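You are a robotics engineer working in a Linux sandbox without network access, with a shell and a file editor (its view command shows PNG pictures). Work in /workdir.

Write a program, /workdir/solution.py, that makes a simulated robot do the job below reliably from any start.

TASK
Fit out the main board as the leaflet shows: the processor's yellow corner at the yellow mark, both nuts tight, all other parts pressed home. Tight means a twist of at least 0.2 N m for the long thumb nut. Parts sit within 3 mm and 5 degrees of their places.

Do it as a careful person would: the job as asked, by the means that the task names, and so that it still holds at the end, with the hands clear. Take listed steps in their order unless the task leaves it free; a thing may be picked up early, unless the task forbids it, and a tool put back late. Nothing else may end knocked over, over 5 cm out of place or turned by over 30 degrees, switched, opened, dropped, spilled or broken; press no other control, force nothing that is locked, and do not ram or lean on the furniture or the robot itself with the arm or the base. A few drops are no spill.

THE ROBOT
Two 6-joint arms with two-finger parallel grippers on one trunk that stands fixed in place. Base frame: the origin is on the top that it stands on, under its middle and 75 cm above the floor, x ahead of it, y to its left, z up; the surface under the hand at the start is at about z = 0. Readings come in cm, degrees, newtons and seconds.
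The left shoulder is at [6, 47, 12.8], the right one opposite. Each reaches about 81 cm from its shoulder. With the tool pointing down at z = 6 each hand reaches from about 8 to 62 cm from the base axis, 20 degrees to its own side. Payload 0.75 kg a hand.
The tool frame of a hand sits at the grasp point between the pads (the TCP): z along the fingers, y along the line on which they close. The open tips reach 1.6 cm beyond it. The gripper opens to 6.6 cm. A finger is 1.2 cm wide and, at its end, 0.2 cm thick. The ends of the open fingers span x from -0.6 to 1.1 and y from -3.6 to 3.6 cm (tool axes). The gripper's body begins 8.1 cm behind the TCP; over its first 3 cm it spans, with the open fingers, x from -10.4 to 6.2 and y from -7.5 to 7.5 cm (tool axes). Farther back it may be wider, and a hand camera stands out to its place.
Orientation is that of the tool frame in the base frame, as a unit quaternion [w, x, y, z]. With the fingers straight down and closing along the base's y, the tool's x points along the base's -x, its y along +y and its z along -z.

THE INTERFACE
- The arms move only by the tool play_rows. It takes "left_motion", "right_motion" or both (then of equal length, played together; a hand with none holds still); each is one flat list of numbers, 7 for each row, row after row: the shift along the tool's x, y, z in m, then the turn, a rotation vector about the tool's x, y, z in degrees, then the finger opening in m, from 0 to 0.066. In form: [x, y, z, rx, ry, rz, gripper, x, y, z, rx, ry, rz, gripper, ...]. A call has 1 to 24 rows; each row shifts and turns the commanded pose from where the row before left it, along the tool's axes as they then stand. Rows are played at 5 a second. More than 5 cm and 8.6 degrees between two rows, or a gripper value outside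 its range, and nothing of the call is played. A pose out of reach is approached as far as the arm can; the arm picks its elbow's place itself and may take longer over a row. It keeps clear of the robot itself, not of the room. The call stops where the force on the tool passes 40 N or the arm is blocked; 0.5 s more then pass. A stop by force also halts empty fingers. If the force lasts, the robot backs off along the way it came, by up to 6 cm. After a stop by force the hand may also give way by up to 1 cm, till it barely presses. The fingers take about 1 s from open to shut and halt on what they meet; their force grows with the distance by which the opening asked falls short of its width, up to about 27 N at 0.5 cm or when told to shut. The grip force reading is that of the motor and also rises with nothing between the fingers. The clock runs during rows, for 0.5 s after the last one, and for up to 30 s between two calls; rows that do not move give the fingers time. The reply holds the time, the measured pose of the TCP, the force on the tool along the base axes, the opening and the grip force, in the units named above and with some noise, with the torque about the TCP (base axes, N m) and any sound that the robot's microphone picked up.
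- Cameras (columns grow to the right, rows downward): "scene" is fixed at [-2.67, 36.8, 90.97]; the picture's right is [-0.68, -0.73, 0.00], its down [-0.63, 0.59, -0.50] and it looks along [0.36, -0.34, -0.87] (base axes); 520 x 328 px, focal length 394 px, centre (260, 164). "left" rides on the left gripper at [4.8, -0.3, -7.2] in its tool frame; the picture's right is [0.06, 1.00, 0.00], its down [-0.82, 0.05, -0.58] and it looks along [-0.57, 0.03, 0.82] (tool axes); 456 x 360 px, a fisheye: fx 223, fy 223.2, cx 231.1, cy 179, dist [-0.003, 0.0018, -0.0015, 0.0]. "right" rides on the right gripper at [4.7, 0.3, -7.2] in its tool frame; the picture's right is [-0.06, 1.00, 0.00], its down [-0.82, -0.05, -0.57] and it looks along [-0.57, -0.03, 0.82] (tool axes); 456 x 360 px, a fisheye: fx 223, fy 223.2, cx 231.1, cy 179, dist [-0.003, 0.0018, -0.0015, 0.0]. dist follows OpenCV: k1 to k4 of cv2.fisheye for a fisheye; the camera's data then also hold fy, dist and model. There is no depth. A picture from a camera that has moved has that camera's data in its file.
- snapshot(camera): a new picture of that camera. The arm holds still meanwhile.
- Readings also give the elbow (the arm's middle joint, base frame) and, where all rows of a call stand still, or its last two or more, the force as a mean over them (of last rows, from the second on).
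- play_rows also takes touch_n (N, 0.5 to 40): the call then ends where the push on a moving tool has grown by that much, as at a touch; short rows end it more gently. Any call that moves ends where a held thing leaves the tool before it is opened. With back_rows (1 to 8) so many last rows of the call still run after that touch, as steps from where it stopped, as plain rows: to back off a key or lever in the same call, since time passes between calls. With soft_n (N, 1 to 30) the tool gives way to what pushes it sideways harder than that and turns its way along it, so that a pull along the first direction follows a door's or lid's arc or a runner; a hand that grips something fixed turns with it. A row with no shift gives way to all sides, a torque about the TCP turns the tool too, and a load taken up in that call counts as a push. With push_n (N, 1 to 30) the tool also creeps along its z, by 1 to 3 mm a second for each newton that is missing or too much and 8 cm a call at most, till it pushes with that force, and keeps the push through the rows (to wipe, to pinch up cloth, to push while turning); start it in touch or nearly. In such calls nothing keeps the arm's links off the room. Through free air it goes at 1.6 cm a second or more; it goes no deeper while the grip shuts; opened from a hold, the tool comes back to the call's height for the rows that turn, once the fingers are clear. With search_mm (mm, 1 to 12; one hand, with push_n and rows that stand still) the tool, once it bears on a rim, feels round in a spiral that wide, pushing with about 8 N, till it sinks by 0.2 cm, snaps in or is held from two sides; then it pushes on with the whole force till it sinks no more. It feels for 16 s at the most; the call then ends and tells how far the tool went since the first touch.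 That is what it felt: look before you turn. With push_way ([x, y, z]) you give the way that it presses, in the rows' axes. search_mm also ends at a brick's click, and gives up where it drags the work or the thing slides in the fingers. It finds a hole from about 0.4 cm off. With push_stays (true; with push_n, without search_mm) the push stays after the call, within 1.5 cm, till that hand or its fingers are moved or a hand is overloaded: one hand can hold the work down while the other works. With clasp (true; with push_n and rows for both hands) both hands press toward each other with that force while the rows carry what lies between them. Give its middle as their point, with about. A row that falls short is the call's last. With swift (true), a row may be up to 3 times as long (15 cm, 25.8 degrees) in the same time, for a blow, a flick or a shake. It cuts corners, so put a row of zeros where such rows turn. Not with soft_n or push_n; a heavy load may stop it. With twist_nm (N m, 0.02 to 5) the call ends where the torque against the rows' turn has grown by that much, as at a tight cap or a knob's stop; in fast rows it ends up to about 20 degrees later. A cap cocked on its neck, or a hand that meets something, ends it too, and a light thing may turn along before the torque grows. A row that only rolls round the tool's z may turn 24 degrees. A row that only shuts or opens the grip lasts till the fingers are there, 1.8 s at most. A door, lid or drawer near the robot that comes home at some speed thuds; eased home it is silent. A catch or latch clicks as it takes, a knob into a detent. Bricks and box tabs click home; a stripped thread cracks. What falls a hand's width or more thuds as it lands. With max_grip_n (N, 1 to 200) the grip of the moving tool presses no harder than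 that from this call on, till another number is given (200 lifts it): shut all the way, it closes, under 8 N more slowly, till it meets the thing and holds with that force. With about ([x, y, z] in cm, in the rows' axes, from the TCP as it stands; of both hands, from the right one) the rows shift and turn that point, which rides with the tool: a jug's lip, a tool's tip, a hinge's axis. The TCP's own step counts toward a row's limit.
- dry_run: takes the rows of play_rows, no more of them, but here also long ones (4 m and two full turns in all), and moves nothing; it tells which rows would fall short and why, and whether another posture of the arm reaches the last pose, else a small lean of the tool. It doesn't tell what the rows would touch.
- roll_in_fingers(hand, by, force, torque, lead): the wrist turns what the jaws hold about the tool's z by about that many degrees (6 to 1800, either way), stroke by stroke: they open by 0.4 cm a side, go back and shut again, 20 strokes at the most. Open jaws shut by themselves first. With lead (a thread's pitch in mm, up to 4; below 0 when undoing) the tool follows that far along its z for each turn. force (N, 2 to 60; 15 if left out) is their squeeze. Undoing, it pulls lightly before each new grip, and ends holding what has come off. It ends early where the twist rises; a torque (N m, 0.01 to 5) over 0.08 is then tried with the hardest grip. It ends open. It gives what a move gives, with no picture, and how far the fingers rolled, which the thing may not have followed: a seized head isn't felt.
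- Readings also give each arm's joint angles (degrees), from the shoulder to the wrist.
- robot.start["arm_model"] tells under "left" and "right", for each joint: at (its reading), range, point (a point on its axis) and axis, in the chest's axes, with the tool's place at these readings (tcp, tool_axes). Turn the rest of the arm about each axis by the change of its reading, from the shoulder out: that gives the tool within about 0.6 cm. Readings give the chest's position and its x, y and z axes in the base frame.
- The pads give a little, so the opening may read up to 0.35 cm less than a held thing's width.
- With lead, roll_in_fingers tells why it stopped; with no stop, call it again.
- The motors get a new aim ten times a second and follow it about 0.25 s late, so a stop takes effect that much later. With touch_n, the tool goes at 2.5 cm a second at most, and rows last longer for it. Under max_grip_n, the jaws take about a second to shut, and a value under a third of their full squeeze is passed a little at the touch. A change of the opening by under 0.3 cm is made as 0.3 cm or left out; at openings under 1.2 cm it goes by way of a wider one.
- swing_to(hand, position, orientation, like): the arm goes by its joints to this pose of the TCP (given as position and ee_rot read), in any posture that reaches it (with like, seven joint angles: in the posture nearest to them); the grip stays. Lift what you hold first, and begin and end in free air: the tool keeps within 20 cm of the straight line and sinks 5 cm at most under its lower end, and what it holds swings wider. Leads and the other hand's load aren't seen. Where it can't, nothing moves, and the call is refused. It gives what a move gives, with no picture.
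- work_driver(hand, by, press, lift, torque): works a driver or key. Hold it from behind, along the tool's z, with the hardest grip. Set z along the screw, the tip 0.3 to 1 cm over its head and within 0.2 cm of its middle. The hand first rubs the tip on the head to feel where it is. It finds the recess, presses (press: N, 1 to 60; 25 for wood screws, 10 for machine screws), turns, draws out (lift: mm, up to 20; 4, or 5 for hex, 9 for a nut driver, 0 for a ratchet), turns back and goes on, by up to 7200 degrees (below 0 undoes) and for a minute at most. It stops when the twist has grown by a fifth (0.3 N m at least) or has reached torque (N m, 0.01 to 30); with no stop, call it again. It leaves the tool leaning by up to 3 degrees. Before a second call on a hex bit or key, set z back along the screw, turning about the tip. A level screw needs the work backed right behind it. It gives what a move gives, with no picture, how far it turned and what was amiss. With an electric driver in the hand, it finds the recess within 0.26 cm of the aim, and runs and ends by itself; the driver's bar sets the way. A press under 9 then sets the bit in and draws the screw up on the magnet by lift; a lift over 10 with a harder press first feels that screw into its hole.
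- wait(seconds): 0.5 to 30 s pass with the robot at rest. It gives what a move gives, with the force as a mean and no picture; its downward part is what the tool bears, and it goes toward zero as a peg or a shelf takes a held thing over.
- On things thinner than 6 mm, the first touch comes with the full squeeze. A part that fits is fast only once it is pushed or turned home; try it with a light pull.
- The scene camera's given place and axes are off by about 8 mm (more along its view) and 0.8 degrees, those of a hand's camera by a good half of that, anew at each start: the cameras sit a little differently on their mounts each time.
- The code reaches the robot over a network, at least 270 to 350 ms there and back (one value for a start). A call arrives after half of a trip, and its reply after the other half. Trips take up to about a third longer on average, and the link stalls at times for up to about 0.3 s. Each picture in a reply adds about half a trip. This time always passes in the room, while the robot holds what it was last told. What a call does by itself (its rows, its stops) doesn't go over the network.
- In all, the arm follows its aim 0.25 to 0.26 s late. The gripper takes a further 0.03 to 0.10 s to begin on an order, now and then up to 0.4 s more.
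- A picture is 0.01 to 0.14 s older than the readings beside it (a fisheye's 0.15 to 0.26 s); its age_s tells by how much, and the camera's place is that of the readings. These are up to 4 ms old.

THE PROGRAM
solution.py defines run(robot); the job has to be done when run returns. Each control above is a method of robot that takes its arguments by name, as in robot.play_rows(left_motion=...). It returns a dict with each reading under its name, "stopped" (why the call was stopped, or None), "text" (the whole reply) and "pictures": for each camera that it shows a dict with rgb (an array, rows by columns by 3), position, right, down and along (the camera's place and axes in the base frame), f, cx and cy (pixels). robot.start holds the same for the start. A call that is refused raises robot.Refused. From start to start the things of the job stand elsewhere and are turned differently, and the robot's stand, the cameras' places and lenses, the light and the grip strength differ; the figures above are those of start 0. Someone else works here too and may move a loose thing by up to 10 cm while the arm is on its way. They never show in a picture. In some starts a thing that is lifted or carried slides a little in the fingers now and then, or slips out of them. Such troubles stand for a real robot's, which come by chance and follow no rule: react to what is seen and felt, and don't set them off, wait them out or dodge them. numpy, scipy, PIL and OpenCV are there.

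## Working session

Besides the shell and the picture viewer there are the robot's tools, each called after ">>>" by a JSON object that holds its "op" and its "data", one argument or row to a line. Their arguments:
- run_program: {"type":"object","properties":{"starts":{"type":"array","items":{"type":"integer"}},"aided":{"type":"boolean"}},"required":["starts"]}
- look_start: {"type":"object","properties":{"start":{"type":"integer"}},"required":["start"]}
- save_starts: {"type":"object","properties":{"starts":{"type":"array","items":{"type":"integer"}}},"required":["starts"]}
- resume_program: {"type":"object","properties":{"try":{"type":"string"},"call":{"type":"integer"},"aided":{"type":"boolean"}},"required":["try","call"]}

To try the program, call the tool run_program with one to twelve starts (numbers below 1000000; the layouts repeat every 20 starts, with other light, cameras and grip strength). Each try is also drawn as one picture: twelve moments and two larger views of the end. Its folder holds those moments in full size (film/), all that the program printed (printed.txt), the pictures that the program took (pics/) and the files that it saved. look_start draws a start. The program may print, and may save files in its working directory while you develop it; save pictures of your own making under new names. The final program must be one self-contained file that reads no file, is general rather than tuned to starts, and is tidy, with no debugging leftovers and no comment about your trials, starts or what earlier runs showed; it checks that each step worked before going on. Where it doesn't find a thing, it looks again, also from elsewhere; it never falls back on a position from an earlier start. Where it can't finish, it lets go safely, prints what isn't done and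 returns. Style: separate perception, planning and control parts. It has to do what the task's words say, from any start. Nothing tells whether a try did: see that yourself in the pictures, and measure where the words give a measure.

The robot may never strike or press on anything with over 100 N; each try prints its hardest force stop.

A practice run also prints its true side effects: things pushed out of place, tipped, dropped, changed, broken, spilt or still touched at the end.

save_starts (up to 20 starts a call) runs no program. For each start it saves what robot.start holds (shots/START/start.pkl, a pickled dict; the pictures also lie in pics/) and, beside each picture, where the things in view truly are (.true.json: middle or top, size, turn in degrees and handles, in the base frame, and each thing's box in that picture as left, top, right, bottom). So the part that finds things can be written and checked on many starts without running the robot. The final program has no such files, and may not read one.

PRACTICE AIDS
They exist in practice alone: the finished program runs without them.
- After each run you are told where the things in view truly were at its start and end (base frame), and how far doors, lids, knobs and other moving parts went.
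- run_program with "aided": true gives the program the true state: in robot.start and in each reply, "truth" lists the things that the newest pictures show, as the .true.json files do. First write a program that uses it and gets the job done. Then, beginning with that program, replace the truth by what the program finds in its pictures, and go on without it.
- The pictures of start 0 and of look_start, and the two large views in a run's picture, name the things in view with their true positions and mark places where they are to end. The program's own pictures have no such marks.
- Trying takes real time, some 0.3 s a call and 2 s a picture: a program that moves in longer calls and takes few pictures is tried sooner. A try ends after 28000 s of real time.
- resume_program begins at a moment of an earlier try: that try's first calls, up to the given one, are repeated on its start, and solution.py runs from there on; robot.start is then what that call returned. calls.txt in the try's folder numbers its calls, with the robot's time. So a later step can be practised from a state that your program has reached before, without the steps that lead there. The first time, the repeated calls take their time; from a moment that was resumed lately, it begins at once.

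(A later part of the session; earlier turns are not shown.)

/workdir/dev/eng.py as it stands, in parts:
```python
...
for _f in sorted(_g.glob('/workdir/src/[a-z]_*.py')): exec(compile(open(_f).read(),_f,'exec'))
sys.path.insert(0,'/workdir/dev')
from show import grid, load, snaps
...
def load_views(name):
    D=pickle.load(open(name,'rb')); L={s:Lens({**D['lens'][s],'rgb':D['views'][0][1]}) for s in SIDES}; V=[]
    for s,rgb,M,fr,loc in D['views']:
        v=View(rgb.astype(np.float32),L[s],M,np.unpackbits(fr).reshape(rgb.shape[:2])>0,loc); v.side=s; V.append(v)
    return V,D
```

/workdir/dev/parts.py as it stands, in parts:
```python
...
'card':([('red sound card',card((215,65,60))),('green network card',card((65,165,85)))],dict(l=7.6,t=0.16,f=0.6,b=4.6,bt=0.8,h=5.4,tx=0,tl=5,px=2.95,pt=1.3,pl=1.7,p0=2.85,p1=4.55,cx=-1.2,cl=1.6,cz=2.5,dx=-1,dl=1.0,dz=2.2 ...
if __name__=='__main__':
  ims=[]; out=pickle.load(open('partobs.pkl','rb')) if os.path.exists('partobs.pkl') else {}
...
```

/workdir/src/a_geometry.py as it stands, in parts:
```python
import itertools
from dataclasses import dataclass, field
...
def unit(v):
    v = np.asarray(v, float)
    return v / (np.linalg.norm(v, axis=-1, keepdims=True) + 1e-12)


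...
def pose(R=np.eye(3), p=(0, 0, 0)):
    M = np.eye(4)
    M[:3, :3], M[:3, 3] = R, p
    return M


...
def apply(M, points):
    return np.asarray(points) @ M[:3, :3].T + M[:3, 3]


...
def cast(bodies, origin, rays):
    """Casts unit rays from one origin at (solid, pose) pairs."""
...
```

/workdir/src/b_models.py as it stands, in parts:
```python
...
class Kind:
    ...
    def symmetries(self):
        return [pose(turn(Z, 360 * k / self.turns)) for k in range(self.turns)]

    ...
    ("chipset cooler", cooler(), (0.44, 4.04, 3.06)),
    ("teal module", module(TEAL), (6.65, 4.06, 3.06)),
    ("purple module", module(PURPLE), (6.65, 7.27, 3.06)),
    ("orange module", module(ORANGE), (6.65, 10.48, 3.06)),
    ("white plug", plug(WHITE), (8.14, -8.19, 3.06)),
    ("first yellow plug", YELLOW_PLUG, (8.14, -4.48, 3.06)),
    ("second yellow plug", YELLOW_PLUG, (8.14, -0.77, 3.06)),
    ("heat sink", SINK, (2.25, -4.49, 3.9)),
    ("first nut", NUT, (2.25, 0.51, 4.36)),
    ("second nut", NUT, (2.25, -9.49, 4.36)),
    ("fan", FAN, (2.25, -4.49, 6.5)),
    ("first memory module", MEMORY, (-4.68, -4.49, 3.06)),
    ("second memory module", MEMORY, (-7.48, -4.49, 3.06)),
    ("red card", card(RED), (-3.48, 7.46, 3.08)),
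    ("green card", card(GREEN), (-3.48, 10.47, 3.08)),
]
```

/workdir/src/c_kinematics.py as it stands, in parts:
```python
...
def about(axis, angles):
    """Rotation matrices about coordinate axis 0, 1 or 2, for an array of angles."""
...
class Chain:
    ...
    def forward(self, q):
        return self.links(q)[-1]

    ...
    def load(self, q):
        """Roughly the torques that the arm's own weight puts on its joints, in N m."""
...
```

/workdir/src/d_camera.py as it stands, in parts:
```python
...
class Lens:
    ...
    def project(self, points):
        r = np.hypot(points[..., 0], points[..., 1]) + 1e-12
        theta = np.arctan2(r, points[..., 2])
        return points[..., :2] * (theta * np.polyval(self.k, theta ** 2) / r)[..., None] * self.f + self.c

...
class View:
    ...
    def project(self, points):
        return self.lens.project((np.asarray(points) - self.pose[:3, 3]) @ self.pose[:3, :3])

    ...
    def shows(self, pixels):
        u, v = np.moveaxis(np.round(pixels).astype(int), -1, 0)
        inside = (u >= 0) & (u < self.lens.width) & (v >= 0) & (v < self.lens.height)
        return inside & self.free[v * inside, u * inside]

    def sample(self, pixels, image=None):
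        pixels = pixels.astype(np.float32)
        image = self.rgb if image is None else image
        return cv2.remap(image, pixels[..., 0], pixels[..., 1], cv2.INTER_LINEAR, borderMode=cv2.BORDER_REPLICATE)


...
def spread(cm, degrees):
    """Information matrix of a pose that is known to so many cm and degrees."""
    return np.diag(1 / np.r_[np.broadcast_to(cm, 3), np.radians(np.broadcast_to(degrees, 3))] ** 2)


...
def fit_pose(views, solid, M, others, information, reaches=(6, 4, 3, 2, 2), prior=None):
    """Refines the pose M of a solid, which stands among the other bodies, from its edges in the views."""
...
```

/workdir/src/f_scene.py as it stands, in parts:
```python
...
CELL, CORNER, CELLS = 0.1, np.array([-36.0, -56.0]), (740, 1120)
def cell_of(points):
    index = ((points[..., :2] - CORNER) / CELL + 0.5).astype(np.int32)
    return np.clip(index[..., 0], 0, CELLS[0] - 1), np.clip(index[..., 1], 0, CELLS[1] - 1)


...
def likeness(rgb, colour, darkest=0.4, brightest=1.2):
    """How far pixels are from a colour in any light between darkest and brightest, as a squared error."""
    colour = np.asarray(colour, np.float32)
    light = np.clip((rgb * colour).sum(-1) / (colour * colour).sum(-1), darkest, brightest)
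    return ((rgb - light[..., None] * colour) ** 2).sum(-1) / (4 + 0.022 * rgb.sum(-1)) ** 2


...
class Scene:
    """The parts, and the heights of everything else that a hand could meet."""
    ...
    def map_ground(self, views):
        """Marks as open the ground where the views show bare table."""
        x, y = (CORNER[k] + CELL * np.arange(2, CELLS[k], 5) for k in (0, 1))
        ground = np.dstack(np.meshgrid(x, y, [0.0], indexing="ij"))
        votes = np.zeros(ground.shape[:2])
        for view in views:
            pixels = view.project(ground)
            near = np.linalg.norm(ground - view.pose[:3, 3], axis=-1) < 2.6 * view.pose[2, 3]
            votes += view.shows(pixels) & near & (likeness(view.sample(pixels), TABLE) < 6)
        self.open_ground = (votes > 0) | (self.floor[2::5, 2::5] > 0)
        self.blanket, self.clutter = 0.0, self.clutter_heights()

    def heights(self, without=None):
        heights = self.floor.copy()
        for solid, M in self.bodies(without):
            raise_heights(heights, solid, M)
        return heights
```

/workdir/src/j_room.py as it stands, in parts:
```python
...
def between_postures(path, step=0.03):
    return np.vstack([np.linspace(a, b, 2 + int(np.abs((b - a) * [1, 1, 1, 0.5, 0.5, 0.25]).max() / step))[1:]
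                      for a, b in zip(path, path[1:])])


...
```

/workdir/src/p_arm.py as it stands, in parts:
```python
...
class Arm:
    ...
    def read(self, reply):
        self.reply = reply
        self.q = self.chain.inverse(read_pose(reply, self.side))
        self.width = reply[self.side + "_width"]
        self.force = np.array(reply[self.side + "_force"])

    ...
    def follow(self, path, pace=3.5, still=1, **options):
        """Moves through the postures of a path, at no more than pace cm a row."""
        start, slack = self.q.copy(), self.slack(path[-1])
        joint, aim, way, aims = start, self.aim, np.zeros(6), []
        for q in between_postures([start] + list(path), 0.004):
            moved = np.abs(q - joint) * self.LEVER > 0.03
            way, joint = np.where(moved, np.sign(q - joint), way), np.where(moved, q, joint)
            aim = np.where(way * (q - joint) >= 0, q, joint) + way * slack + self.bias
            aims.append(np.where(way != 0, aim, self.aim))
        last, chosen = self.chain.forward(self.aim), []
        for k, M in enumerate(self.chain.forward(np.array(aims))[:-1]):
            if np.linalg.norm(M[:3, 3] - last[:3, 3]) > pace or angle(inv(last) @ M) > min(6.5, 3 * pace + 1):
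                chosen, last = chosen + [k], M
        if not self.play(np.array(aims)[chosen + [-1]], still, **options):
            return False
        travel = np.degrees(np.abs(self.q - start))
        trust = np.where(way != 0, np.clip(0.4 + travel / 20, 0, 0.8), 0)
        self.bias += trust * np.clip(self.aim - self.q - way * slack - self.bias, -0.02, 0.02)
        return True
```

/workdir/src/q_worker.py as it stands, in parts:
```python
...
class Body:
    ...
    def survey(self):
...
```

View /workdir/v/a.png

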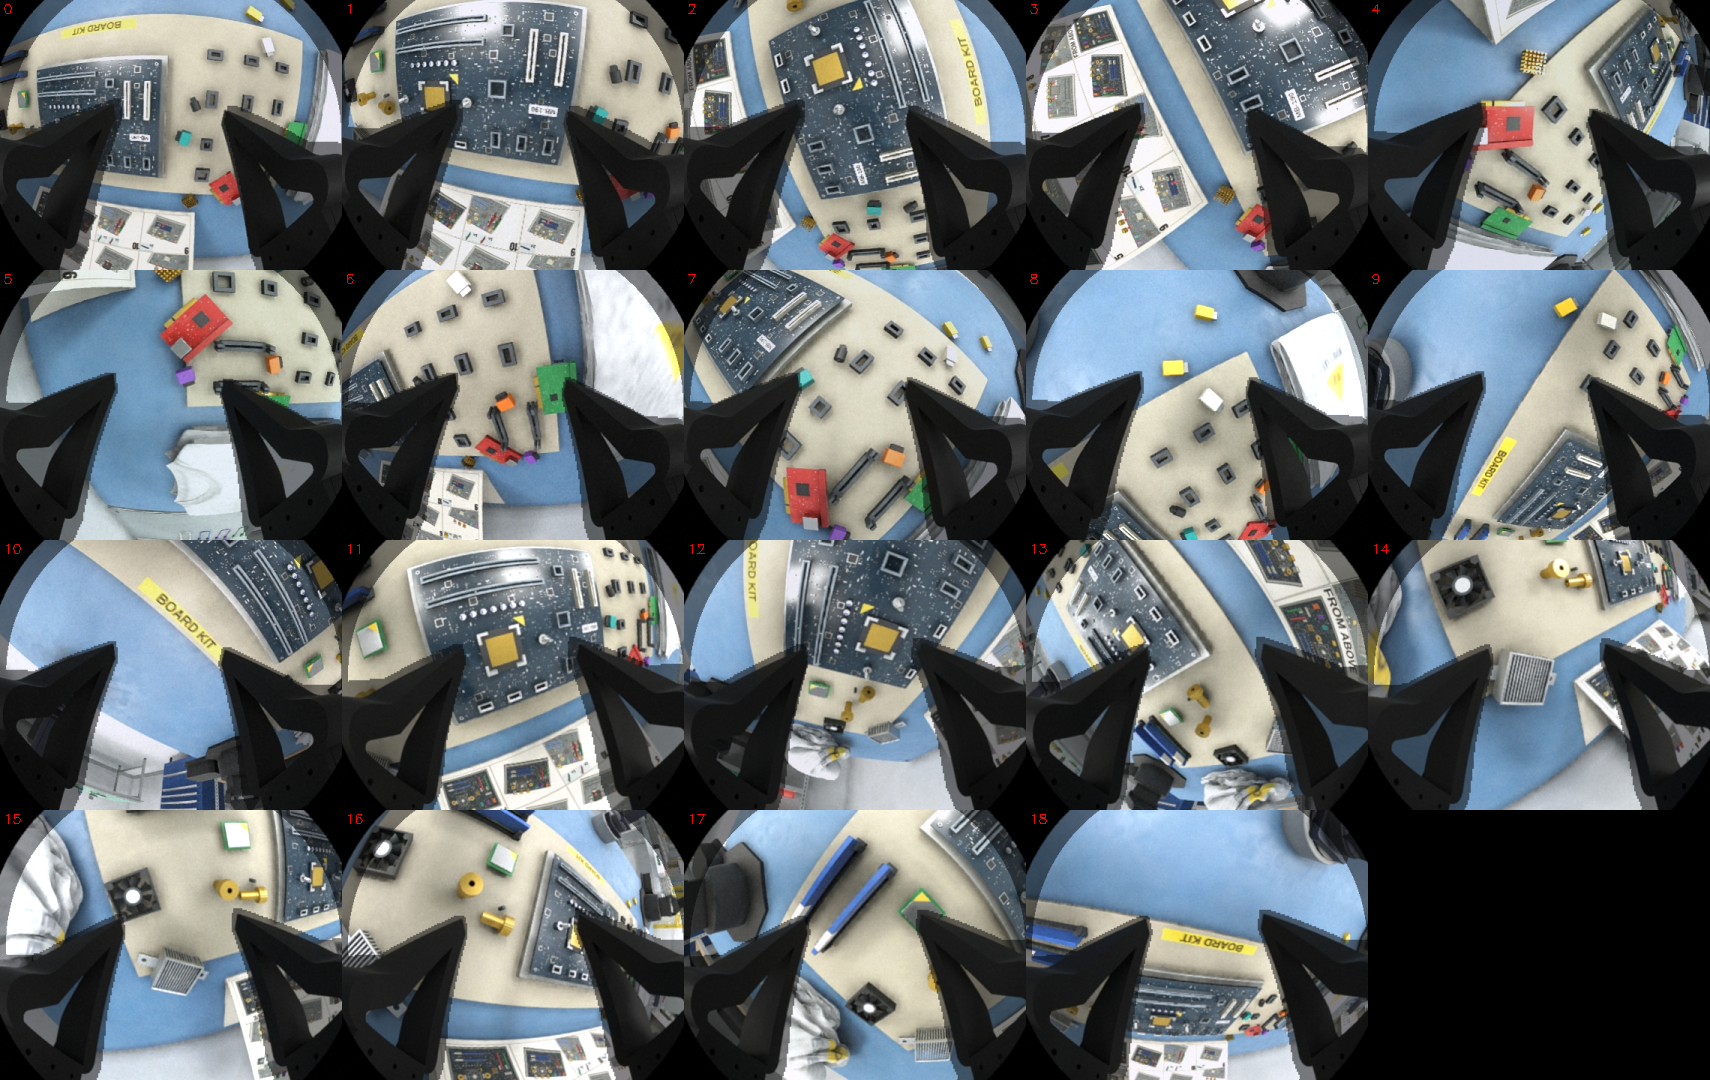

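View /workdir/v/b.png

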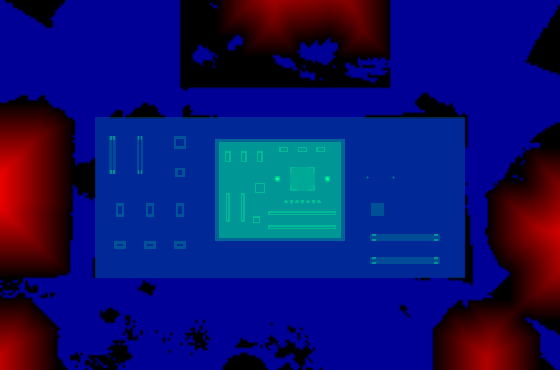

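>>> {"op": "run_program", "data": {
  "starts": [1,3,4,7,9,14,17,18]
}}

```text
start 1: the program ran to its end; ended at 81 s after 41 calls; force stops 0; side effects: none; picture: runs/009_start1/film.png
truly, at the start (base frame, cm): processor middle [33.6, -16.5, 1.9], turned -90.0 degrees; heat sink middle [49.2, -29.5, 2.3], turned 105.0 degrees; processor fan middle [37.5, -28.5, 1.6], turned -90.0 degrees; long thumb nut middle [41.1, -12.3, 1.8], turned 82.0 degrees; blue memory module middle [28.0, -22.0, 2.6], turned -90.0 degrees; long thumb nut middle [38.0, -17.3, 1.8], turned -148.0 degrees; blue memory module middle [23.4, -22.0, 2.6], turned -90.0 degrees; green network card middle [37.5, 34.5, 1.6], turned -168.0 degrees; red sound card middle [37.7, 24.8, 2.0], turned 88.0 degrees; chipset cooler middle [49.9, 25.9, 1.9], turned -124.0 degrees; black beeper middle [41.3, 18.5, 1.5], turned -23.0 degrees; orange firmware module middle [31.0, 30.4, 1.5], turned 153.0 degrees; purple security module middle [50.8, 31.8, 1.5], turned -177.0 degrees; teal flash module middle [55.0, 22.2, 0.7], turned 94.0 degrees; yellow loopback plug middle [21.2, 32.0, 1.4], turned 0.0 degrees; yellow loopback plug middle [21.5, 24.8, 1.4], turned -117.0 degrees
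truly, at the end (base frame, cm): processor middle [33.6, -16.5, 1.9], turned -90.0 degrees; heat sink middle [49.2, -29.5, 2.3], turned 105.0 degrees; processor fan middle [37.5, -28.5, 1.6], turned -90.0 degrees; long thumb nut middle [41.1, -12.3, 1.8], turned 82.0 degrees; blue memory module middle [28.0, -22.0, 2.6], turned -90.0 degrees; long thumb nut middle [38.0, -17.3, 1.8], turned -148.0 degrees; blue memory module middle [23.4, -22.0, 2.6], turned -90.0 degrees; green network card middle [37.5, 34.5, 1.6], turned -168.0 degrees; red sound card middle [37.7, 24.8, 2.0], turned 88.0 degrees; black beeper middle [41.3, 18.5, 1.5], turned -23.0 degrees; orange firmware module middle [31.0, 30.4, 1.5], turned 153.0 degrees; purple security module middle [50.8, 31.8, 1.5], turned -177.0 degrees; yellow loopback plug middle [21.2, 32.0, 1.4], turned 0.0 degrees; yellow loopback plug middle [21.5, 24.8, 1.4], turned -117.0 degrees; white antistatic t-shirt middle [34.8, -47.1, 4.3], its own corners (two of the hem, then the upper outer ends) [[22.3, -47.7, 0.9], [36.8, -45.4, 0.2], [25.1, -57.6, 0.3], [26.6, -40.8, 0.1]], the middle of its top edge [47.5, -49.9, 1.3], 13% lying open; folded white t-shirt middle [37.7, 58.4, 2.9], turned -89.0 degrees
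cpu 3.2 located xxxxxxxxxxxxxxx.xxx

start 3: the program ran to its end; ended at 82 s after 41 calls; force stops 0; side effects: none; picture: runs/009_start3/film.png
truly, at the start (base frame, cm): processor middle [33.6, -16.5, 1.9], turned -90.0 degrees; heat sink middle [53.7, -27.0, 2.1], turned 129.0 degrees; processor fan middle [39.0, -32.8, 1.6], turned -95.0 degrees; long thumb nut middle [44.7, -13.5, 1.8], turned -91.0 degrees; blue memory module middle [28.0, -22.0, 2.6], turned -90.0 degrees; long thumb nut middle [43.8, -18.3, 1.8], turned 98.0 degrees; blue memory module middle [23.4, -22.0, 2.6], turned -90.0 degrees; green network card middle [44.5, 36.0, 3.7], turned -90.0 degrees; red sound card middle [53.7, 33.8, 1.2], turned 0.0 degrees; chipset cooler middle [55.1, 18.6, 1.2], turned -173.0 degrees; black beeper middle [50.5, 1.0, 1.5], turned -80.0 degrees; orange firmware module middle [47.4, 26.5, 1.5], turned -164.0 degrees; purple security module middle [36.8, 30.8, 1.5], turned -166.0 degrees; teal flash module middle [54.3, 1.7, 0.7], turned -57.0 degrees; yellow loopback plug middle [20.7, 30.9, 1.4], turned 29.0 degrees; yellow loopback plug middle [21.9, 1.2, 1.4], turned 48.0 degrees
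truly, at the end (base frame, cm): processor middle [33.6, -16.5, 1.9], turned -90.0 degrees; heat sink middle [53.7, -27.0, 2.1], turned 129.0 degrees; processor fan middle [39.0, -32.8, 1.6], turned -95.0 degrees; long thumb nut middle [44.7, -13.5, 1.8], turned -91.0 degrees; blue memory module middle [28.0, -22.0, 2.6], turned -90.0 degrees; long thumb nut middle [43.8, -18.3, 1.8], turned 98.0 degrees; blue memory module middle [23.4, -22.0, 2.6], turned -90.0 degrees; green network card middle [44.5, 36.0, 3.7], turned -90.0 degrees; chipset cooler middle [55.1, 18.6, 1.2], turned -173.0 degrees; black beeper middle [50.5, 1.0, 1.5], turned -80.0 degrees; orange firmware module middle [47.4, 26.5, 1.5], turned -164.0 degrees; teal flash module middle [54.3, 1.7, 0.7], turned -57.0 degrees; yellow loopback plug middle [20.7, 30.9, 1.4], turned 29.0 degrees; yellow loopback plug middle [21.9, 1.2, 1.4], turned 48.0 degrees; white loopback plug middle [24.0, 13.8, 1.4], turned -95.0 degrees; white antistatic t-shirt middle [34.8, -47.1, 4.3], its own corners (two of the hem, then the upper outer ends) [[22.3, -47.7, 0.9], [36.8, -45.4, 0.2], [25.1, -57.6, 0.3], [26.6, -40.8, 0.1]], the middle of its top edge [47.5, -49.9, 1.3], 13% lying open
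cpu 3.2 located xxxxxxxxxxxxxxx.xxx

start 4: the program ran to its end; ended at 74 s after 41 calls; force stops 0; side effects: none; picture: runs/009_start4/film.png
truly, at the start (base frame, cm): processor middle [33.6, -21.5, 1.9], turned -90.0 degrees; heat sink middle [48.0, -33.5, 2.3], turned 73.0 degrees; processor fan middle [37.2, -30.7, 1.6], turned -113.0 degrees; long thumb nut middle [42.2, -18.9, 1.8], turned 65.0 degrees; blue memory module middle [28.0, -27.0, 2.6], turned -90.0 degrees; long thumb nut middle [40.0, -24.7, 2.7], turned -90.0 degrees; blue memory module middle [23.4, -27.0, 2.6], turned -90.0 degrees; green network card middle [52.1, 26.6, 1.5], turned -4.0 degrees; red sound card middle [39.2, 22.0, 1.5], turned 104.0 degrees; chipset cooler middle [43.5, 14.0, 1.9], turned -172.0 degrees; black beeper middle [54.5, 14.2, 0.7], turned -84.0 degrees; orange firmware module middle [44.7, 29.2, 1.5], turned 132.0 degrees; purple security module middle [32.0, 21.8, 1.5], turned -13.0 degrees; teal flash module middle [28.8, 17.3, 1.5], turned 18.0 degrees; yellow loopback plug middle [29.6, 29.1, 1.4], turned -112.0 degrees; yellow loopback plug middle [23.3, 17.1, 1.4], turned -135.0 degrees
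truly, at the end (base frame, cm): processor middle [33.6, -21.5, 1.9], turned -90.0 degrees; heat sink middle [48.0, -33.5, 2.3], turned 73.0 degrees; processor fan middle [37.2, -30.7, 1.6], turned -113.0 degrees; long thumb nut middle [42.2, -18.9, 1.8], turned 65.0 degrees; blue memory module middle [28.0, -27.0, 2.6], turned -90.0 degrees; long thumb nut middle [40.0, -24.7, 2.7], turned -90.0 degrees; blue memory module middle [23.4, -27.0, 2.6], turned -90.0 degrees; green network card middle [52.1, 26.6, 1.5], turned -4.0 degrees; red sound card middle [39.2, 22.0, 1.5], turned 104.0 degrees; chipset cooler middle [43.5, 14.0, 1.9], turned -172.0 degrees; black beeper middle [54.5, 14.2, 0.7], turned -84.0 degrees; orange firmware module middle [44.7, 29.2, 1.5], turned 132.0 degrees; purple security module middle [32.0, 21.8, 1.5], turned -13.0 degrees; teal flash module middle [28.8, 17.3, 1.5], turned 18.0 degrees; yellow loopback plug middle [29.6, 29.1, 1.4], turned -112.0 degrees; yellow loopback plug middle [23.3, 17.1, 1.4], turned -135.0 degrees
cpu 3.2 located xxxxxxxxxxxxxxxxx.x

start 7: the program ran to its end; ended at 80 s after 41 calls; force stops 0; side effects: none; picture: runs/009_start7/film.png
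truly, at the start (base frame, cm): processor middle [33.6, -16.5, 1.9], turned -90.0 degrees; heat sink middle [47.9, -30.2, 2.3], turned 177.0 degrees; processor fan middle [37.5, -28.5, 1.6], turned -90.0 degrees; long thumb nut middle [40.0, -14.5, 2.7], turned -90.0 degrees; blue memory module middle [28.0, -22.0, 2.6], turned -90.0 degrees; long thumb nut middle [40.7, -18.3, 1.8], turned -60.0 degrees; blue memory module middle [23.4, -22.0, 2.6], turned -90.0 degrees; green network card middle [53.1, 28.7, 1.3], turned 2.0 degrees; red sound card middle [37.4, 31.1, 1.5], turned 26.0 degrees; chipset cooler middle [53.6, 2.3, 1.2], turned 61.0 degrees; black beeper middle [49.3, 21.8, 1.5], turned -11.0 degrees; orange firmware module middle [47.4, 28.6, 1.5], turned 95.0 degrees; purple security module middle [32.4, 31.4, 1.5], turned -173.0 degrees; teal flash module middle [53.4, 15.2, 1.1], turned 11.0 degrees; yellow loopback plug middle [12.6, 20.4, 0.6], turned 169.0 degrees; yellow loopback plug middle [20.5, 25.1, 1.4], turned 34.0 degrees
truly, at the end (base frame, cm): processor middle [33.6, -16.5, 1.9], turned -90.0 degrees; heat sink middle [47.9, -30.2, 2.3], turned 177.0 degrees; processor fan middle [37.5, -28.5, 1.6], turned -90.0 degrees; long thumb nut middle [40.0, -14.5, 2.7], turned -90.0 degrees; blue memory module middle [28.0, -22.0, 2.6], turned -90.0 degrees; long thumb nut middle [40.7, -18.3, 1.8], turned -60.0 degrees; blue memory module middle [23.4, -22.0, 2.6], turned -90.0 degrees; green network card middle [53.1, 28.7, 1.3], turned 2.0 degrees; red sound card middle [37.4, 31.1, 1.5], turned 26.0 degrees; chipset cooler middle [53.6, 2.3, 1.2], turned 61.0 degrees; black beeper middle [49.3, 21.8, 1.5], turned -11.0 degrees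; orange firmware module middle [47.4, 28.6, 1.5], turned 95.0 degrees; purple security module middle [32.4, 31.4, 1.5], turned -173.0 degrees; teal flash module middle [53.4, 15.2, 1.1], turned 11.0 degrees; yellow loopback plug middle [12.6, 20.4, 0.6], turned 169.0 degrees; yellow loopback plug middle [20.5, 25.1, 1.4], turned 34.0 degrees
cpu 3.1 located xxxxxx.xx.xxxxx.xxx

start 9: the program ran to its end; ended at 76 s after 41 calls; force stops 0; side effects: none; picture: runs/009_start9/film.png
truly, at the start (base frame, cm): processor middle [33.6, -16.5, 1.9], turned -90.0 degrees; heat sink middle [47.8, -22.0, 2.3], turned -90.0 degrees; processor fan middle [33.0, -27.6, 1.6], turned -19.0 degrees; long thumb nut middle [40.0, -14.5, 2.7], turned -90.0 degrees; blue memory module middle [28.0, -22.0, 2.6], turned -90.0 degrees; long thumb nut middle [40.0, -19.7, 2.7], turned -90.0 degrees; blue memory module middle [23.4, -22.0, 2.6], turned -90.0 degrees; green network card middle [51.3, 35.7, 1.5], turned 149.0 degrees; red sound card middle [44.5, 30.5, 3.7], turned -90.0 degrees; chipset cooler middle [43.8, 20.0, 2.0], turned 37.0 degrees; black beeper middle [50.9, 12.9, 1.5], turned -112.0 degrees; orange firmware module middle [35.8, 33.3, 1.5], turned -176.0 degrees; purple security module middle [42.9, 26.5, 1.5], turned -68.0 degrees; teal flash module middle [52.6, 24.8, 1.3], turned 12.0 degrees; yellow loopback plug middle [20.5, 24.5, 1.4], turned -38.0 degrees; yellow loopback plug middle [23.3, 10.5, 1.4], turned 86.0 degrees
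truly, at the end (base frame, cm): processor middle [33.6, -16.5, 1.9], turned -90.0 degrees; heat sink middle [47.8, -22.0, 2.3], turned -90.0 degrees; processor fan middle [33.0, -27.6, 1.6], turned -19.0 degrees; long thumb nut middle [40.0, -14.5, 2.7], turned -90.0 degrees; blue memory module middle [28.0, -22.0, 2.6], turned -90.0 degrees; long thumb nut middle [40.0, -19.7, 2.7], turned -90.0 degrees; blue memory module middle [23.4, -22.0, 2.6], turned -90.0 degrees; green network card middle [51.3, 35.7, 1.5], turned 149.0 degrees; red sound card middle [44.5, 30.5, 3.7], turned -90.0 degrees; chipset cooler middle [43.8, 20.0, 2.0], turned 37.0 degrees; orange firmware module middle [35.8, 33.3, 1.5], turned -176.0 degrees; purple security module middle [42.9, 26.5, 1.5], turned -68.0 degrees; teal flash module middle [52.6, 24.8, 1.3], turned 12.0 degrees; yellow loopback plug middle [20.5, 24.5, 1.4], turned -38.0 degrees; yellow loopback plug middle [23.3, 10.5, 1.4], turned 86.0 degrees; white loopback plug middle [18.5, 34.5, 0.9], turned 93.0 degrees
cpu 3.2 located xxxxxxxxxxxxxx..xxx

start 14: the program ran to its end; ended at 73 s after 41 calls; force stops 0; side effects: none; picture: runs/009_start14/film.png
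truly, at the start (base frame, cm): processor middle [33.6, -26.5, 1.9], turned -90.0 degrees; heat sink middle [53.6, -37.2, 2.1], turned -113.0 degrees; processor fan middle [37.8, -41.1, 1.6], turned -120.0 degrees; long thumb nut middle [38.8, -25.4, 1.8], turned 115.0 degrees; blue memory module middle [28.0, -32.0, 2.6], turned -90.0 degrees; long thumb nut middle [43.1, -27.9, 1.8], turned 96.0 degrees; blue memory module middle [23.4, -32.0, 2.6], turned -90.0 degrees; green network card middle [44.5, 26.0, 3.7], turned -90.0 degrees; red sound card middle [44.5, 20.5, 3.7], turned -90.0 degrees; chipset cooler middle [41.5, 9.2, 1.9], turned 72.0 degrees; black beeper middle [55.9, 11.7, 0.7], turned 27.0 degrees; orange firmware module middle [37.4, 23.3, 1.5], turned -137.0 degrees; purple security module middle [51.5, 20.9, 1.5], turned 15.0 degrees; teal flash module middle [51.2, 8.7, 1.5], turned -27.0 degrees; yellow loopback plug middle [11.7, -7.9, 0.6], turned 84.0 degrees; yellow loopback plug middle [22.0, 4.1, 1.4], turned -155.0 degrees
truly, at the end (base frame, cm): processor middle [33.6, -26.5, 1.9], turned -90.0 degrees; heat sink middle [53.6, -37.2, 2.1], turned -113.0 degrees; processor fan middle [37.8, -41.1, 1.6], turned -120.0 degrees; long thumb nut middle [38.8, -25.4, 1.8], turned 115.0 degrees; blue memory module middle [28.0, -32.0, 2.6], turned -90.0 degrees; long thumb nut middle [43.1, -27.9, 1.8], turned 96.0 degrees; blue memory module middle [23.4, -32.0, 2.6], turned -90.0 degrees; green network card middle [44.5, 26.0, 3.7], turned -90.0 degrees; red sound card middle [44.5, 20.5, 3.7], turned -90.0 degrees; chipset cooler middle [41.5, 9.2, 1.9], turned 72.0 degrees; black beeper middle [55.9, 11.7, 0.7], turned 27.0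 degrees; orange firmware module middle [37.4, 23.3, 1.5], turned -137.0 degrees; purple security module middle [51.5, 20.9, 1.5], turned 15.0 degrees; teal flash module middle [51.2, 8.7, 1.5], turned -27.0 degrees; yellow loopback plug middle [11.7, -7.9, 0.6], turned 84.0 degrees; yellow loopback plug middle [22.0, 4.1, 1.4], turned -155.0 degrees
cpu 3.3 located xxxxxxxxxxxxxxxxxxx

start 17: the program crashed; ended at 44 s after 24 calls; force stops 0; side effects: none; picture: runs/009_start17/film.png
truly, at the start (base frame, cm): processor middle [33.6, -26.5, 1.9], turned -90.0 degrees; heat sink middle [47.9, -39.6, 2.3], turned -173.0 degrees; processor fan middle [33.9, -38.8, 1.6], turned -45.0 degrees; long thumb nut middle [40.0, -24.5, 2.7], turned -90.0 degrees; blue memory module middle [28.0, -32.0, 2.6], turned -90.0 degrees; long thumb nut middle [40.0, -29.7, 2.7], turned -90.0 degrees; blue memory module middle [23.4, -32.0, 2.6], turned -90.0 degrees; green network card middle [50.1, 28.7, 1.7], turned -96.0 degrees; red sound card middle [44.5, 20.5, 3.7], turned -90.0 degrees; chipset cooler middle [54.0, 14.8, 1.1], turned -29.0 degrees; black beeper middle [50.2, -10.1, 1.5], turned -118.0 degrees; orange firmware module middle [30.8, 18.9, 1.5], turned 5.0 degrees; purple security module middle [45.5, 17.3, 1.5], turned 101.0 degrees; teal flash module middle [30.3, 14.1, 1.5], turned -159.0 degrees; yellow loopback plug middle [19.4, 23.8, 1.2], turned -74.0 degrees; yellow loopback plug middle [22.2, -3.5, 1.4], turned 99.0 degrees
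truly, at the end (base frame, cm): processor middle [33.6, -26.5, 1.9], turned -90.0 degrees; heat sink middle [47.9, -39.6, 2.3], turned -173.0 degrees; processor fan middle [33.9, -38.8, 1.6], turned -45.0 degrees; long thumb nut middle [40.0, -24.5, 2.7], turned -90.0 degrees; blue memory module middle [28.0, -32.0, 2.6], turned -90.0 degrees; long thumb nut middle [40.0, -29.7, 2.7], turned -90.0 degrees; blue memory module middle [23.4, -32.0, 2.6], turned -90.0 degrees; green network card middle [50.1, 28.7, 1.7], turned -96.0 degrees; red sound card middle [44.5, 20.5, 3.7], turned -90.0 degrees; chipset cooler middle [54.0, 14.8, 1.1], turned -29.0 degrees; black beeper middle [50.2, -10.1, 1.5], turned -118.0 degrees; orange firmware module middle [30.8, 18.9, 1.5], turned 5.0 degrees; purple security module middle [45.5, 17.3, 1.5], turned 101.0 degrees; teal flash module middle [30.3, 14.1, 1.5], turned -159.0 degrees; yellow loopback plug middle [19.4, 23.8, 1.2], turned -74.0 degrees; yellow loopback plug middle [22.2, -3.5, 1.4], turned 99.0 degrees
cpu 1.9 located x.xxxxxxxxx
Traceback (most recent call last):
  File "solution.py", line 7, in run
    B.find_kit(); B.survey()
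                  ~~~~~~~~^^
  File "/workdir/src/q_worker.py", line 64, in survey
    self.travel(side, self.rests[side], room)
    ~~~~~~~~~~~^^^^^^^^^^^^^^^^^^^^^^^^^^^^^^
  File "/workdir/src/q_worker.py", line 38, in travel
    if not arm.follow(route(self.eyes, room, side, arm.q, goal, arm.opening)):
           ~~~~~~~~~~^^^^^^^^^^^^^^^^^^^^^^^^^^^^^^^^^^^^^^^^^^^^^^^^^^^^^^^^
  File "/workdir/src/p_arm.py", line 58, in follow
    if not self.play(np.array(aims)[chosen + [-1]], still, **options):
           ~~~~~~~~~^^^^^^^^^^^^^^^^^^^^^^^^^^^^^^^^^^^^^^^^^^^^^^^^^
  File "/workdir/src/p_arm.py", line 38, in play
    self.read(self.robot.play_rows(**{self.side + "_motion": motion}, **options))
              ~~~~~~~~~~~~~~~~~~~~^^^^^^^^^^^^^^^^^^^^^^^^^^^^^^^^^^^^^^^^^^^^^^
Refused: row 1 steps farther than a row can; nothing moved

start 18: the program ran to its end; ended at 72 s after 41 calls; force stops 0; side effects: none; picture: runs/009_start18/film.png
truly, at the start (base frame, cm): processor middle [33.6, -6.5, 1.9], turned -90.0 degrees; heat sink middle [50.2, -13.5, 2.3], turned -81.0 degrees; processor fan middle [34.4, -19.6, 1.6], turned -145.0 degrees; long thumb nut middle [40.0, -4.5, 2.7], turned -90.0 degrees; blue memory module middle [28.0, -12.0, 2.6], turned -90.0 degrees; long thumb nut middle [40.0, -9.7, 2.7], turned -90.0 degrees; blue memory module middle [23.4, -12.0, 2.6], turned -90.0 degrees; green network card middle [44.5, 46.0, 3.7], turned -90.0 degrees; red sound card middle [54.2, 44.4, 1.3], turned 0.0 degrees; chipset cooler middle [46.0, 29.7, 1.9], turned 86.0 degrees; black beeper middle [50.1, 32.2, 1.5], turned -117.0 degrees; orange firmware module middle [31.0, 42.7, 1.5], turned -25.0 degrees; purple security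 module middle [35.7, 47.1, 1.5], turned -66.0 degrees; teal flash module middle [52.8, 3.8, 1.2], turned -18.0 degrees; yellow loopback plug middle [25.0, 30.3, 1.4], turned 2.0 degrees; yellow loopback plug middle [13.6, 6.9, 0.6], turned -12.0 degrees
truly, at the end (base frame, cm): processor middle [33.6, -6.5, 1.9], turned -90.0 degrees; heat sink middle [50.2, -13.5, 2.3], turned -81.0 degrees; processor fan middle [34.4, -19.6, 1.6], turned -145.0 degrees; long thumb nut middle [40.0, -4.5, 2.7], turned -90.0 degrees; blue memory module middle [28.0, -12.0, 2.6], turned -90.0 degrees; blue memory module middle [23.4, -12.0, 2.6], turned -90.0 degrees; green network card middle [44.5, 46.0, 3.7], turned -90.0 degrees; red sound card middle [54.2, 44.4, 1.3], turned 0.0 degrees; chipset cooler middle [46.0, 29.7, 1.9], turned 86.0 degrees; black beeper middle [50.1, 32.2, 1.5], turned -117.0 degrees; orange firmware module middle [31.0, 42.7, 1.5], turned -25.0 degrees; purple security module middle [35.7, 47.1, 1.5], turned -66.0 degrees; teal flash module middle [52.8, 3.8, 1.2], turned -18.0 degrees; yellow loopback plug middle [25.0, 30.3, 1.4], turned 2.0 degrees; yellow loopback plug middle [13.6, 6.9, 0.6], turned -12.0 degrees; white loopback plug middle [28.9, 39.1, 1.4], turned 97.0 degrees
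cpu 3.1 located xxxxxxxxxxxxxx.xxxx
```

```bash
cd /workdir; python3 - <<'E'
s=open('src/p_arm.py').read()
s=s.replace('''        last, chosen = self.chain.forward(self.aim), []
        for k, M in enumerate(self.chain.forward(np.array(aims))[:-1]):''','''        aims, last, chosen = between_postures([self.aim] + aims, 0.006), self.chain.forward(self.aim), []
        for k, M in enumerate(self.chain.forward(aims)[:-1]):''').replace("np.array(aims)[chosen + [-1]]","aims[chosen + [-1]]")
open('src/p_arm.py','w').write(s)
s=open('src/f_scene.py').read()
s=s.replace('''            votes += view.shows(pixels) & near & (likeness(view.sample(pixels), TABLE) < 6)
        self.open_ground = (votes > 0) | (self.floor[2::5, 2::5] > 0)
''','''            rgb = view.sample(pixels)
            bare = view.shows(pixels) & near & (likeness(rgb, TABLE, 0.55, 1.3) < 9) & (rgb[..., 2] > 1.3 * rgb[..., 0])
            votes += cv2.morphologyEx(bare.astype(np.uint8), cv2.MORPH_OPEN, np.ones((3, 3)))
        mat = cv2.dilate((self.floor[2::5, 2::5] > 0).astype(np.uint8), np.ones((5, 5))) > 0
        patches = cv2.connectedComponents(((votes > 0) | mat).astype(np.uint8), connectivity=4)[1]
        self.open_ground = patches == patches[mat][0]
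''')
open('src/f_scene.py','w').write(s)
E
cat > src/g_finding.py <<'E'
# ======================================================================================
# Perception: finding the parts
# ======================================================================================

SQUARE_TURNS = Rotation.create_group("O").as_matrix()


def sphere_points(count):
    z = 1 - (2 * np.arange(count) + 1) / count
    a = np.arange(count) * np.pi * (3 - np.sqrt(5))
    return np.c_[np.sqrt(1 - z * z) * np.cos(a), np.sqrt(1 - z * z) * np.sin(a), z]


def facing(direction):
    """Two unit vectors across a direction."""
    right = unit(np.cross(direction, X if abs(direction[2]) > 0.9 else Z))
    return right, np.cross(direction, right)


def square(centre, axes, half, count):
    ticks = np.linspace(-half, half, count)
    return centre + ticks[:, None, None] * axes[0] + ticks[None, :, None] * axes[1]


class Looks:
    """How a kind of part looks from all sides: points of its skin about its middle, their colours, and the area."""

    WAYS = sphere_points(160)

    def __init__(self, kind):
        solid, middle = kind.solid, kind.middle()
        self.palette = np.unique([piece.colour for piece in solid.pieces], axis=0)
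        self.radius = np.linalg.norm(solid.corners - middle, axis=1).max()
        points, colours, areas = [], [], []
        for way in self.WAYS:
            eye = middle + 30 * way
            rays = unit(square(middle, facing(way), self.radius, 56).reshape(-1, 3) - eye)
            hits = cast([(solid, np.eye(4))], eye, rays)
            on = np.flatnonzero(hits.body == 0)
            areas.append(len(on) * (2 * self.radius / 55) ** 2)
            on = on[(np.arange(110) * 0.618034 % 1 * len(on)).astype(int)]
            points.append(eye + rays[on] * hits.depth[on, None] - middle)
            colours.append(np.abs(hits.colour[on, None] - self.palette).sum(2).argmin(1))
        self.points, self.colours, self.areas = np.array(points, np.float32), np.array(colours), np.array(areas)
        self.outline = np.vstack([solid.corners, solid.points[::max(1, len(solid.points) // 60)]]) - middle


looks_of = functools.cache(Looks)


def evidence(view, points, colours, bodies, slack):
    """For a grid of points: how much each colour explains the picture better than what is known to lie behind, from -1 to 1.

    Also tells which points are in sight, counting those up to slack behind a known body."""
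    eye, pixels = view.pose[:3, 3], view.project(points)
    rgb = view.sample(pixels)
    hits = cast(bodies, eye, unit(points - eye).reshape(-1, 3))
    behind = np.pad(hits.colour.reshape(rgb.shape).astype(np.float32), ((1, 1), (1, 1), (0, 0)), "edge")
    n, m = rgb.shape[:2]
    usual = [likeness(rgb, behind[i:i + n, j:j + m]) for i, j in ((1, 1), (0, 0), (0, 2), (2, 0), (2, 2))]
    printed = np.where((behind[1:-1, 1:-1] == LAMINATE).all(-1), likeness(rgb, WHITE, 0.45), 99)
    usual = np.minimum(np.min(usual + [printed, likeness(rgb, MAT), likeness(rgb, TABLE)], axis=0), 10)
    seen = view.shows(pixels) & (hits.depth.reshape(n, m) > np.linalg.norm(points - eye, axis=-1) - slack)
    return np.array([(usual - np.minimum(likeness(rgb, colour), 11)) / 10 * seen for colour in colours]), seen


def likely_places(scene, views, kinds, count):
    """For each kind, the places where its colour stands out most."""
    step = 4
    x, y = (CORNER[k] + CELL * np.arange(0, CELLS[k], step) for k in (0, 1))
    ground = cv2.morphologyEx(scene.floor, cv2.MORPH_OPEN, np.ones((31, 31)))[::step, ::step]
    inner = np.s_[np.searchsorted(x, -31):np.searchsorted(x, 25), np.searchsorted(y, -45):np.searchsorted(y, 45)]
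    points = np.dstack([*np.meshgrid(x, y, indexing="ij"), ground + 0.9])[inner]
    bodies, total, weight = [(KIT, np.eye(4))] + scene.bodies() + GROUND, 0, 0.3
    for view in views:
        maps, seen = evidence(view, points, [kind.tell for kind in kinds], bodies, 0.5)
        offset = view.pose[:3, 3] - points
        near = 400 * offset[..., 2] ** 2 / np.linalg.norm(offset, axis=-1) ** 4 * seen
        total, weight = total + np.maximum(maps, -0.3) * near, weight + near
    places = {}
    for kind, layer in zip(kinds, (total / weight * (scene.clutter[::step, ::step][inner] < 1)).astype(np.float32)):
        size = np.sqrt(looks_of(kind).areas.mean()) / (step * CELL)
        score = cv2.GaussianBlur(layer, (0, 0), 0.35 * size) - 0.6 * np.maximum(cv2.GaussianBlur(layer, (0, 0), size), 0)
        places[kind] = []
        for _ in range(count):
            best = np.unravel_index(score.argmax(), score.shape)
            if score[best] > 0 or not places[kind]:
                places[kind].append(points[best])
            score[np.linalg.norm(points - points[best], axis=-1) < 0.6 + 0.7 * looks_of(kind).radius] = -1
    return places


def best_views(views, place, count):
    """The nearest views of a place, from different sides as far as may be."""
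    left = [view for view in views if view.shows(view.project(place + np.vstack([np.eye(3), -np.eye(3)]))).sum() > 3]
    chosen = []

    def worth(view):
        offset = view.pose[:3, 3] - place
        apart = min([np.linalg.norm(unit(offset) - unit(other.pose[:3, 3] - place)) for other in chosen] + [0.6])
        return (0.4 + apart) / np.linalg.norm(offset) ** 1.5

    while left and len(chosen) < count:
        chosen.append(left.pop(int(np.argmax([worth(view) for view in left]))))
    return chosen


class Patches:
    """The evidence for a kind's colours round one place in several views, for scoring many poses at once."""

    SIZE = 72

    def __init__(self, kind, place, views, bodies):
        self.looks, self.place, self.patches = looks_of(kind), place, []
        self.half = 1.4 * self.looks.radius + 1.0
        for view in views:
            eye = view.pose[:3, 3]
            axes = facing(unit(place - eye))
            maps, seen = evidence(view, square(place, axes, self.half, self.SIZE), self.looks.palette, bodies, self.looks.radius)
            self.patches.append((eye, np.c_[axes[0], axes[1], unit(place - eye)], maps.astype(np.float32), seen))
        self.weights = unit([1 / np.linalg.norm(place - eye) for eye, *_ in self.patches]) ** 2

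    def score(self, R, middles):
        """The area that the pictures bear out, for arrays of rotations and middles; and the area in sight."""
        looks, found, shown = self.looks, 0, 0
        for weight, (eye, axes, maps, seen) in zip(self.weights, self.patches):
            way = (np.einsum("ni,nij->nj", eye - middles, R) @ looks.WAYS.T).argmax(1)
            local = looks.points[way] @ (np.swapaxes(R, 1, 2) @ axes).astype(np.float32) + ((middles - eye) @ axes)[:, None]
            scale = np.linalg.norm(self.place - eye) * (self.SIZE - 1) / (2 * self.half) / local[..., 2]
            i, j = (np.clip(local[..., k] * scale + self.SIZE / 2, 0, self.SIZE - 1).astype(np.int32) for k in (0, 1))
            found = found + weight * looks.areas[way] * maps[looks.colours[way], i, j].mean(1)
            shown = shown + weight * looks.areas[way] * seen[i, j].mean(1)
        return found, shown


def distinct(kind, R, order, count, degrees):
    """The first few of the ordered rotations that differ from each other, however the part is turned about."""
    chosen, free = [], np.ones(len(R), bool)
    while free[order].any() and len(chosen) < count:
        chosen.append(order[free[order].argmax()])
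        for S in kind.symmetries():
            free &= np.einsum("nij,ij->n", R, R[chosen[-1]] @ S[:3, :3]) < 1 + 2 * np.cos(np.radians(degrees))
    return chosen


def rough_poses(kind, patches, heights, rng):
    """A few different poses near the patches' place that explain the colours best."""
    looks = patches.looks

    def judge(R, middles, settle):
        outline = looks.outline @ np.swapaxes(R, 1, 2) + middles[:, None]
        afloat = (outline[..., 2] - heights[cell_of(outline)]).min(1)
        middles[:, 2] -= afloat * settle
        afloat = afloat * (1 - settle)
        return patches.score(R, middles)[0] - looks.areas.mean() * np.maximum(0.15 * (afloat - 0.1), -0.5 * (afloat + 0.1)).clip(0)

    count = 2400
    R = about(2, rng.uniform(0, 2 * np.pi, count)) @ SQUARE_TURNS[rng.integers(0, 24, count)]
    R[::2] = Rotation.from_rotvec(rng.normal(0, 0.3, (count // 2, 3))).as_matrix() @ R[::2]
    middles = patches.place + rng.normal(0, 0.12 * looks.radius + 0.1, (count, 3))
    scores = judge(R, middles, np.ones(count))
    for keep, size in ((24, 1.0), (24, 0.8), (16, 0.6), (16, 0.45), (10, 0.35), (10, 0.25), (6, 0.18), (6, 0.12)):
        chosen, tries = distinct(kind, R, np.argsort(-scores), keep, 25), 700 // keep
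        R, middles = np.repeat(R[chosen], tries, 0), np.repeat(middles[chosen], tries, 0)
        change = rng.normal(0, size, (len(R), 6)) * (rng.random((len(R), 6)) < 0.6) * (np.arange(len(R)) % tries > 0)[:, None]
        R = Rotation.from_rotvec(0.2 * change[:, 3:]).as_matrix() @ R
        middles = middles + (0.1 * looks.radius + 0.1) * change[:, :3]
        scores = judge(R, middles, (np.arange(len(R)) % 2).astype(float))
    chosen = [k for k in distinct(kind, R, np.argsort(-scores), 4, 25) if scores[k] > 0.75 * scores.max() > 0]
    return [pose(R[k], middles[k] - R[k] @ kind.middle()) for k in chosen]


@dataclass
class Sighting:
    """A pose that a part may have, and how well colours and edges bear it out, each up to 1."""
    kind: Kind
    pose: np.ndarray
    colour: float
    edges: float

    def merit(self):
        return self.colour + self.edges


def refine(kind, M, views, bodies, patches=None, reaches=(5, 4, 3, 2, 2)):
    """Fits a part's pose to its edges and judges the result."""
    fit = fit_pose(views, kind.solid, M, bodies, spread(0.3, 8), reaches)
    middle = apply(fit.pose, kind.middle())
    found, shown = (patches or Patches(kind, middle, views, bodies)).score(fit.pose[None, :3, :3], middle[None])
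    return Sighting(kind, fit.pose, found[0] / (shown[0] + 0.1 * looks_of(kind).areas.mean()), fit.support)


def sight(kind, place, views, bodies, heights, rng):
    """The best sighting of a kind of part near a place, or None."""
    views = best_views(views, place, 5)
    if not views:
        return None
    patches = Patches(kind, place, views, bodies)
    found = [refine(kind, M, views, bodies, patches) for M in rough_poses(kind, patches, heights, rng)]
    return max(found, key=Sighting.merit, default=None)
E
sed -i 's/^import itertools$/import functools\nimport itertools/' src/a_geometry.py
cat > dev/tp.py <<'E'
import sys,json,glob; sys.path.insert(0,'/workdir/dev')
from eng import *
NAMES={'processor':'processor','heat sink':'heat sink','processor fan':'fan','long thumb nut':'first nut','blue memory module':'first memory module','green network card':'green card','red sound card':'red card','chipset cooler':'chipset cooler','black beeper':'beeper','orange firmware module':'orange module','purple security module':'purple module','teal flash module':'teal module','yellow loopback plug':'first yellow plug','white loopback plug':'white plug'}
KIND={n:k for n,k,_ in STEPS}; NAME={}
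for n,k,_ in STEPS: NAME.setdefault(k,n.replace('first ',''))
def truth(s):
    T={}
    for f in glob.glob(f'/workdir/shots/{s%20}/pics/*.true.json'):
        for t in json.load(open(f))['things']: T[(t['name'],tuple(t['centre']))]=t
    dy=[t for t in T.values() if t['name']=='processor'][0]['centre'][1]+16.5; o=np.array([37.5,3+dy,0])
    return [(KIND[NAMES[t['name']]],np.array(t['centre'])-o,t) for t in T.values() if t['name'] in NAMES]
def surveys(): return sorted(glob.glob('/workdir/runs/00[89]*/survey.pkl'),key=lambda f:int(f.split('start')[1].split('/')[0]))
if __name__=='__main__':
  for f in surveys():
    s=int(f.split('start')[1].split('/')[0])
    if str(s) not in sys.argv[1:]: continue
    V,D=load_views(f); S=Scene(); S.map_ground(V); T=truth(s); kinds=list(NAME); rng=np.random.default_rng(0); t=time.time()
    P=likely_places(S,V,kinds,4); print(s,'places',round(time.time()-t,1)); B=[(KIT,np.eye(4))]+GROUND; H=cv2.erode(S.floor,np.ones((3,3)))
    for k in kinds:
        t=time.time(); out=[]
        for p in P[k]:
            g=sight(k,p,V,B,H,rng)
            if g is None: out.append('-'); continue
            m=apply(g.pose,k.middle()); d=min([np.linalg.norm(m-c) for kk,c,_ in T if kk is k]+[99])
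            out.append(f"{'*' if d<1 else ''}({m[0]:.0f},{m[1]:.0f}) {g.colour:.2f} {g.edges:.2f}"+(f' d{d:.2f}' if d<1 else ''))
        print('  ',NAME[k][:10].ljust(10),' | '.join(out),round(time.time()-t,1))
E
python3 dev/tp.py 0 12
```

```text
0 places 2.1
   processor  (14,28) 0.65 0.19 | (13,29) 0.70 0.07 | (10,30) 0.63 0.35 | (14,29) 0.67 0.12 0.9
   beeper     (5,-35) 0.65 0.22 | (8,-35) 0.67 0.27 | (8,-35) 0.65 0.27 | (6,-38) 0.42 0.30 0.8
   chipset co *(17,8) 0.23 0.39 d0.36 | (5,-17) 0.09 0.26 | (3,-23) 0.03 0.16 | (5,-17) 0.04 0.23 0.8
   teal modul *(16,17) 0.31 0.41 d0.92 0.2
   purple mod *(10,24) 0.33 0.65 d0.09 0.2
   orange mod *(-3,30) 0.47 0.86 d0.07 | (17,8) 0.10 0.23 0.4
   white plug (-19,28) 0.49 0.66 | (-24,-21) 0.37 0.00 | (-4,-20) 0.20 0.24 | (-25,-34) 0.35 0.00 0.6
   yellow plu (5,-16) 0.31 0.28 | (17,8) 0.30 0.22 | (2,-23) 0.37 0.27 | (5,-16) 0.30 0.23 0.8
   heat sink  (-25,-23) 0.32 0.00 | (-24,-36) 0.38 0.02 | (-27,13) 0.11 0.02 | (-27,15) 0.11 0.03 0.8
   nut        (17,8) 0.24 0.16 | *(5,-16) 0.30 0.66 d0.03 | *(3,-23) 0.43 0.77 d0.07 | *(5,-16) 0.30 0.57 d0.04 0.9
   fan        *(7,-36) 0.33 0.84 d0.09 | (-24,-45) 0.72 0.41 | *(7,-36) 0.35 0.84 d0.09 | (-25,-46) 0.71 0.36 0.6
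   memory mod - 0.0
   red card   *(3,24) 0.17 0.70 d0.02 0.2
   green card *(12,30) 0.59 0.55 d0.14 | *(12,29) 0.45 0.20 d0.69 | *(12,30) 0.59 0.57 d0.11 0.8
12 places 1.0
   processor  (-0,37) 0.56 0.42 | (4,37) 0.57 0.31 | (2,37) 0.50 0.34 | (-0,37) 0.63 0.41 0.9
   beeper     (3,-34) 0.67 0.21 | (-0,-34) 0.63 0.20 | (-0,-33) 0.59 0.25 | (3,-33) 0.60 0.21 0.9
   chipset co (5,-17) 0.17 0.23 | *(16,18) 0.09 0.44 d0.24 | (2,-23) 0.03 0.16 | (5,-17) 0.15 0.22 0.8
   teal modul *(2,16) 0.39 0.79 d0.06 0.2
   purple mod *(14,32) 0.58 0.77 d0.09 | *(14,32) 0.58 0.81 d0.10 0.4
   orange mod *(2,30) 0.29 0.84 d0.08 | (16,18) 0.04 0.27 | (4,-17) -0.12 0.17 0.5
   white plug (-14,29) 0.34 0.55 | (-4,-20) 0.28 0.19 | (1,-34) 0.19 0.19 | (-2,-42) 0.26 0.14 0.7
   yellow plu (5,-17) 0.48 0.20 | (2,-23) 0.48 0.23 | *(-20,27) 0.31 0.84 d0.05 | (16,18) 0.27 0.24 0.8
   heat sink  (-36,-13) -0.02 0.09 | *(14,-31) 0.15 0.58 d0.08 | (-29,-26) 0.14 0.09 | (-29,13) 0.08 0.04 0.7
   nut        *(5,-18) 0.41 0.58 d0.07 | *(3,-23) 0.41 0.71 d0.06 | (17,18) 0.17 0.17 | *(5,-18) 0.41 0.59 d0.06 0.8
   fan        *(1,-34) 0.33 0.75 d0.08 | (-26,-34) 0.91 0.06 | (-27,47) 0.55 0.35 | (-26,-35) 0.89 0.07 0.7
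   memory mod - 0.1
   red card   *(13,26) 0.23 0.81 d0.06 | (12,27) -0.10 0.07 0.3
   green card *(2,37) 0.53 0.58 d0.09 | *(2,37) 0.52 0.59 d0.09 | *(2,37) 0.49 0.56 d0.10 | *(2,37) 0.41 0.41 d0.77 0.9
```

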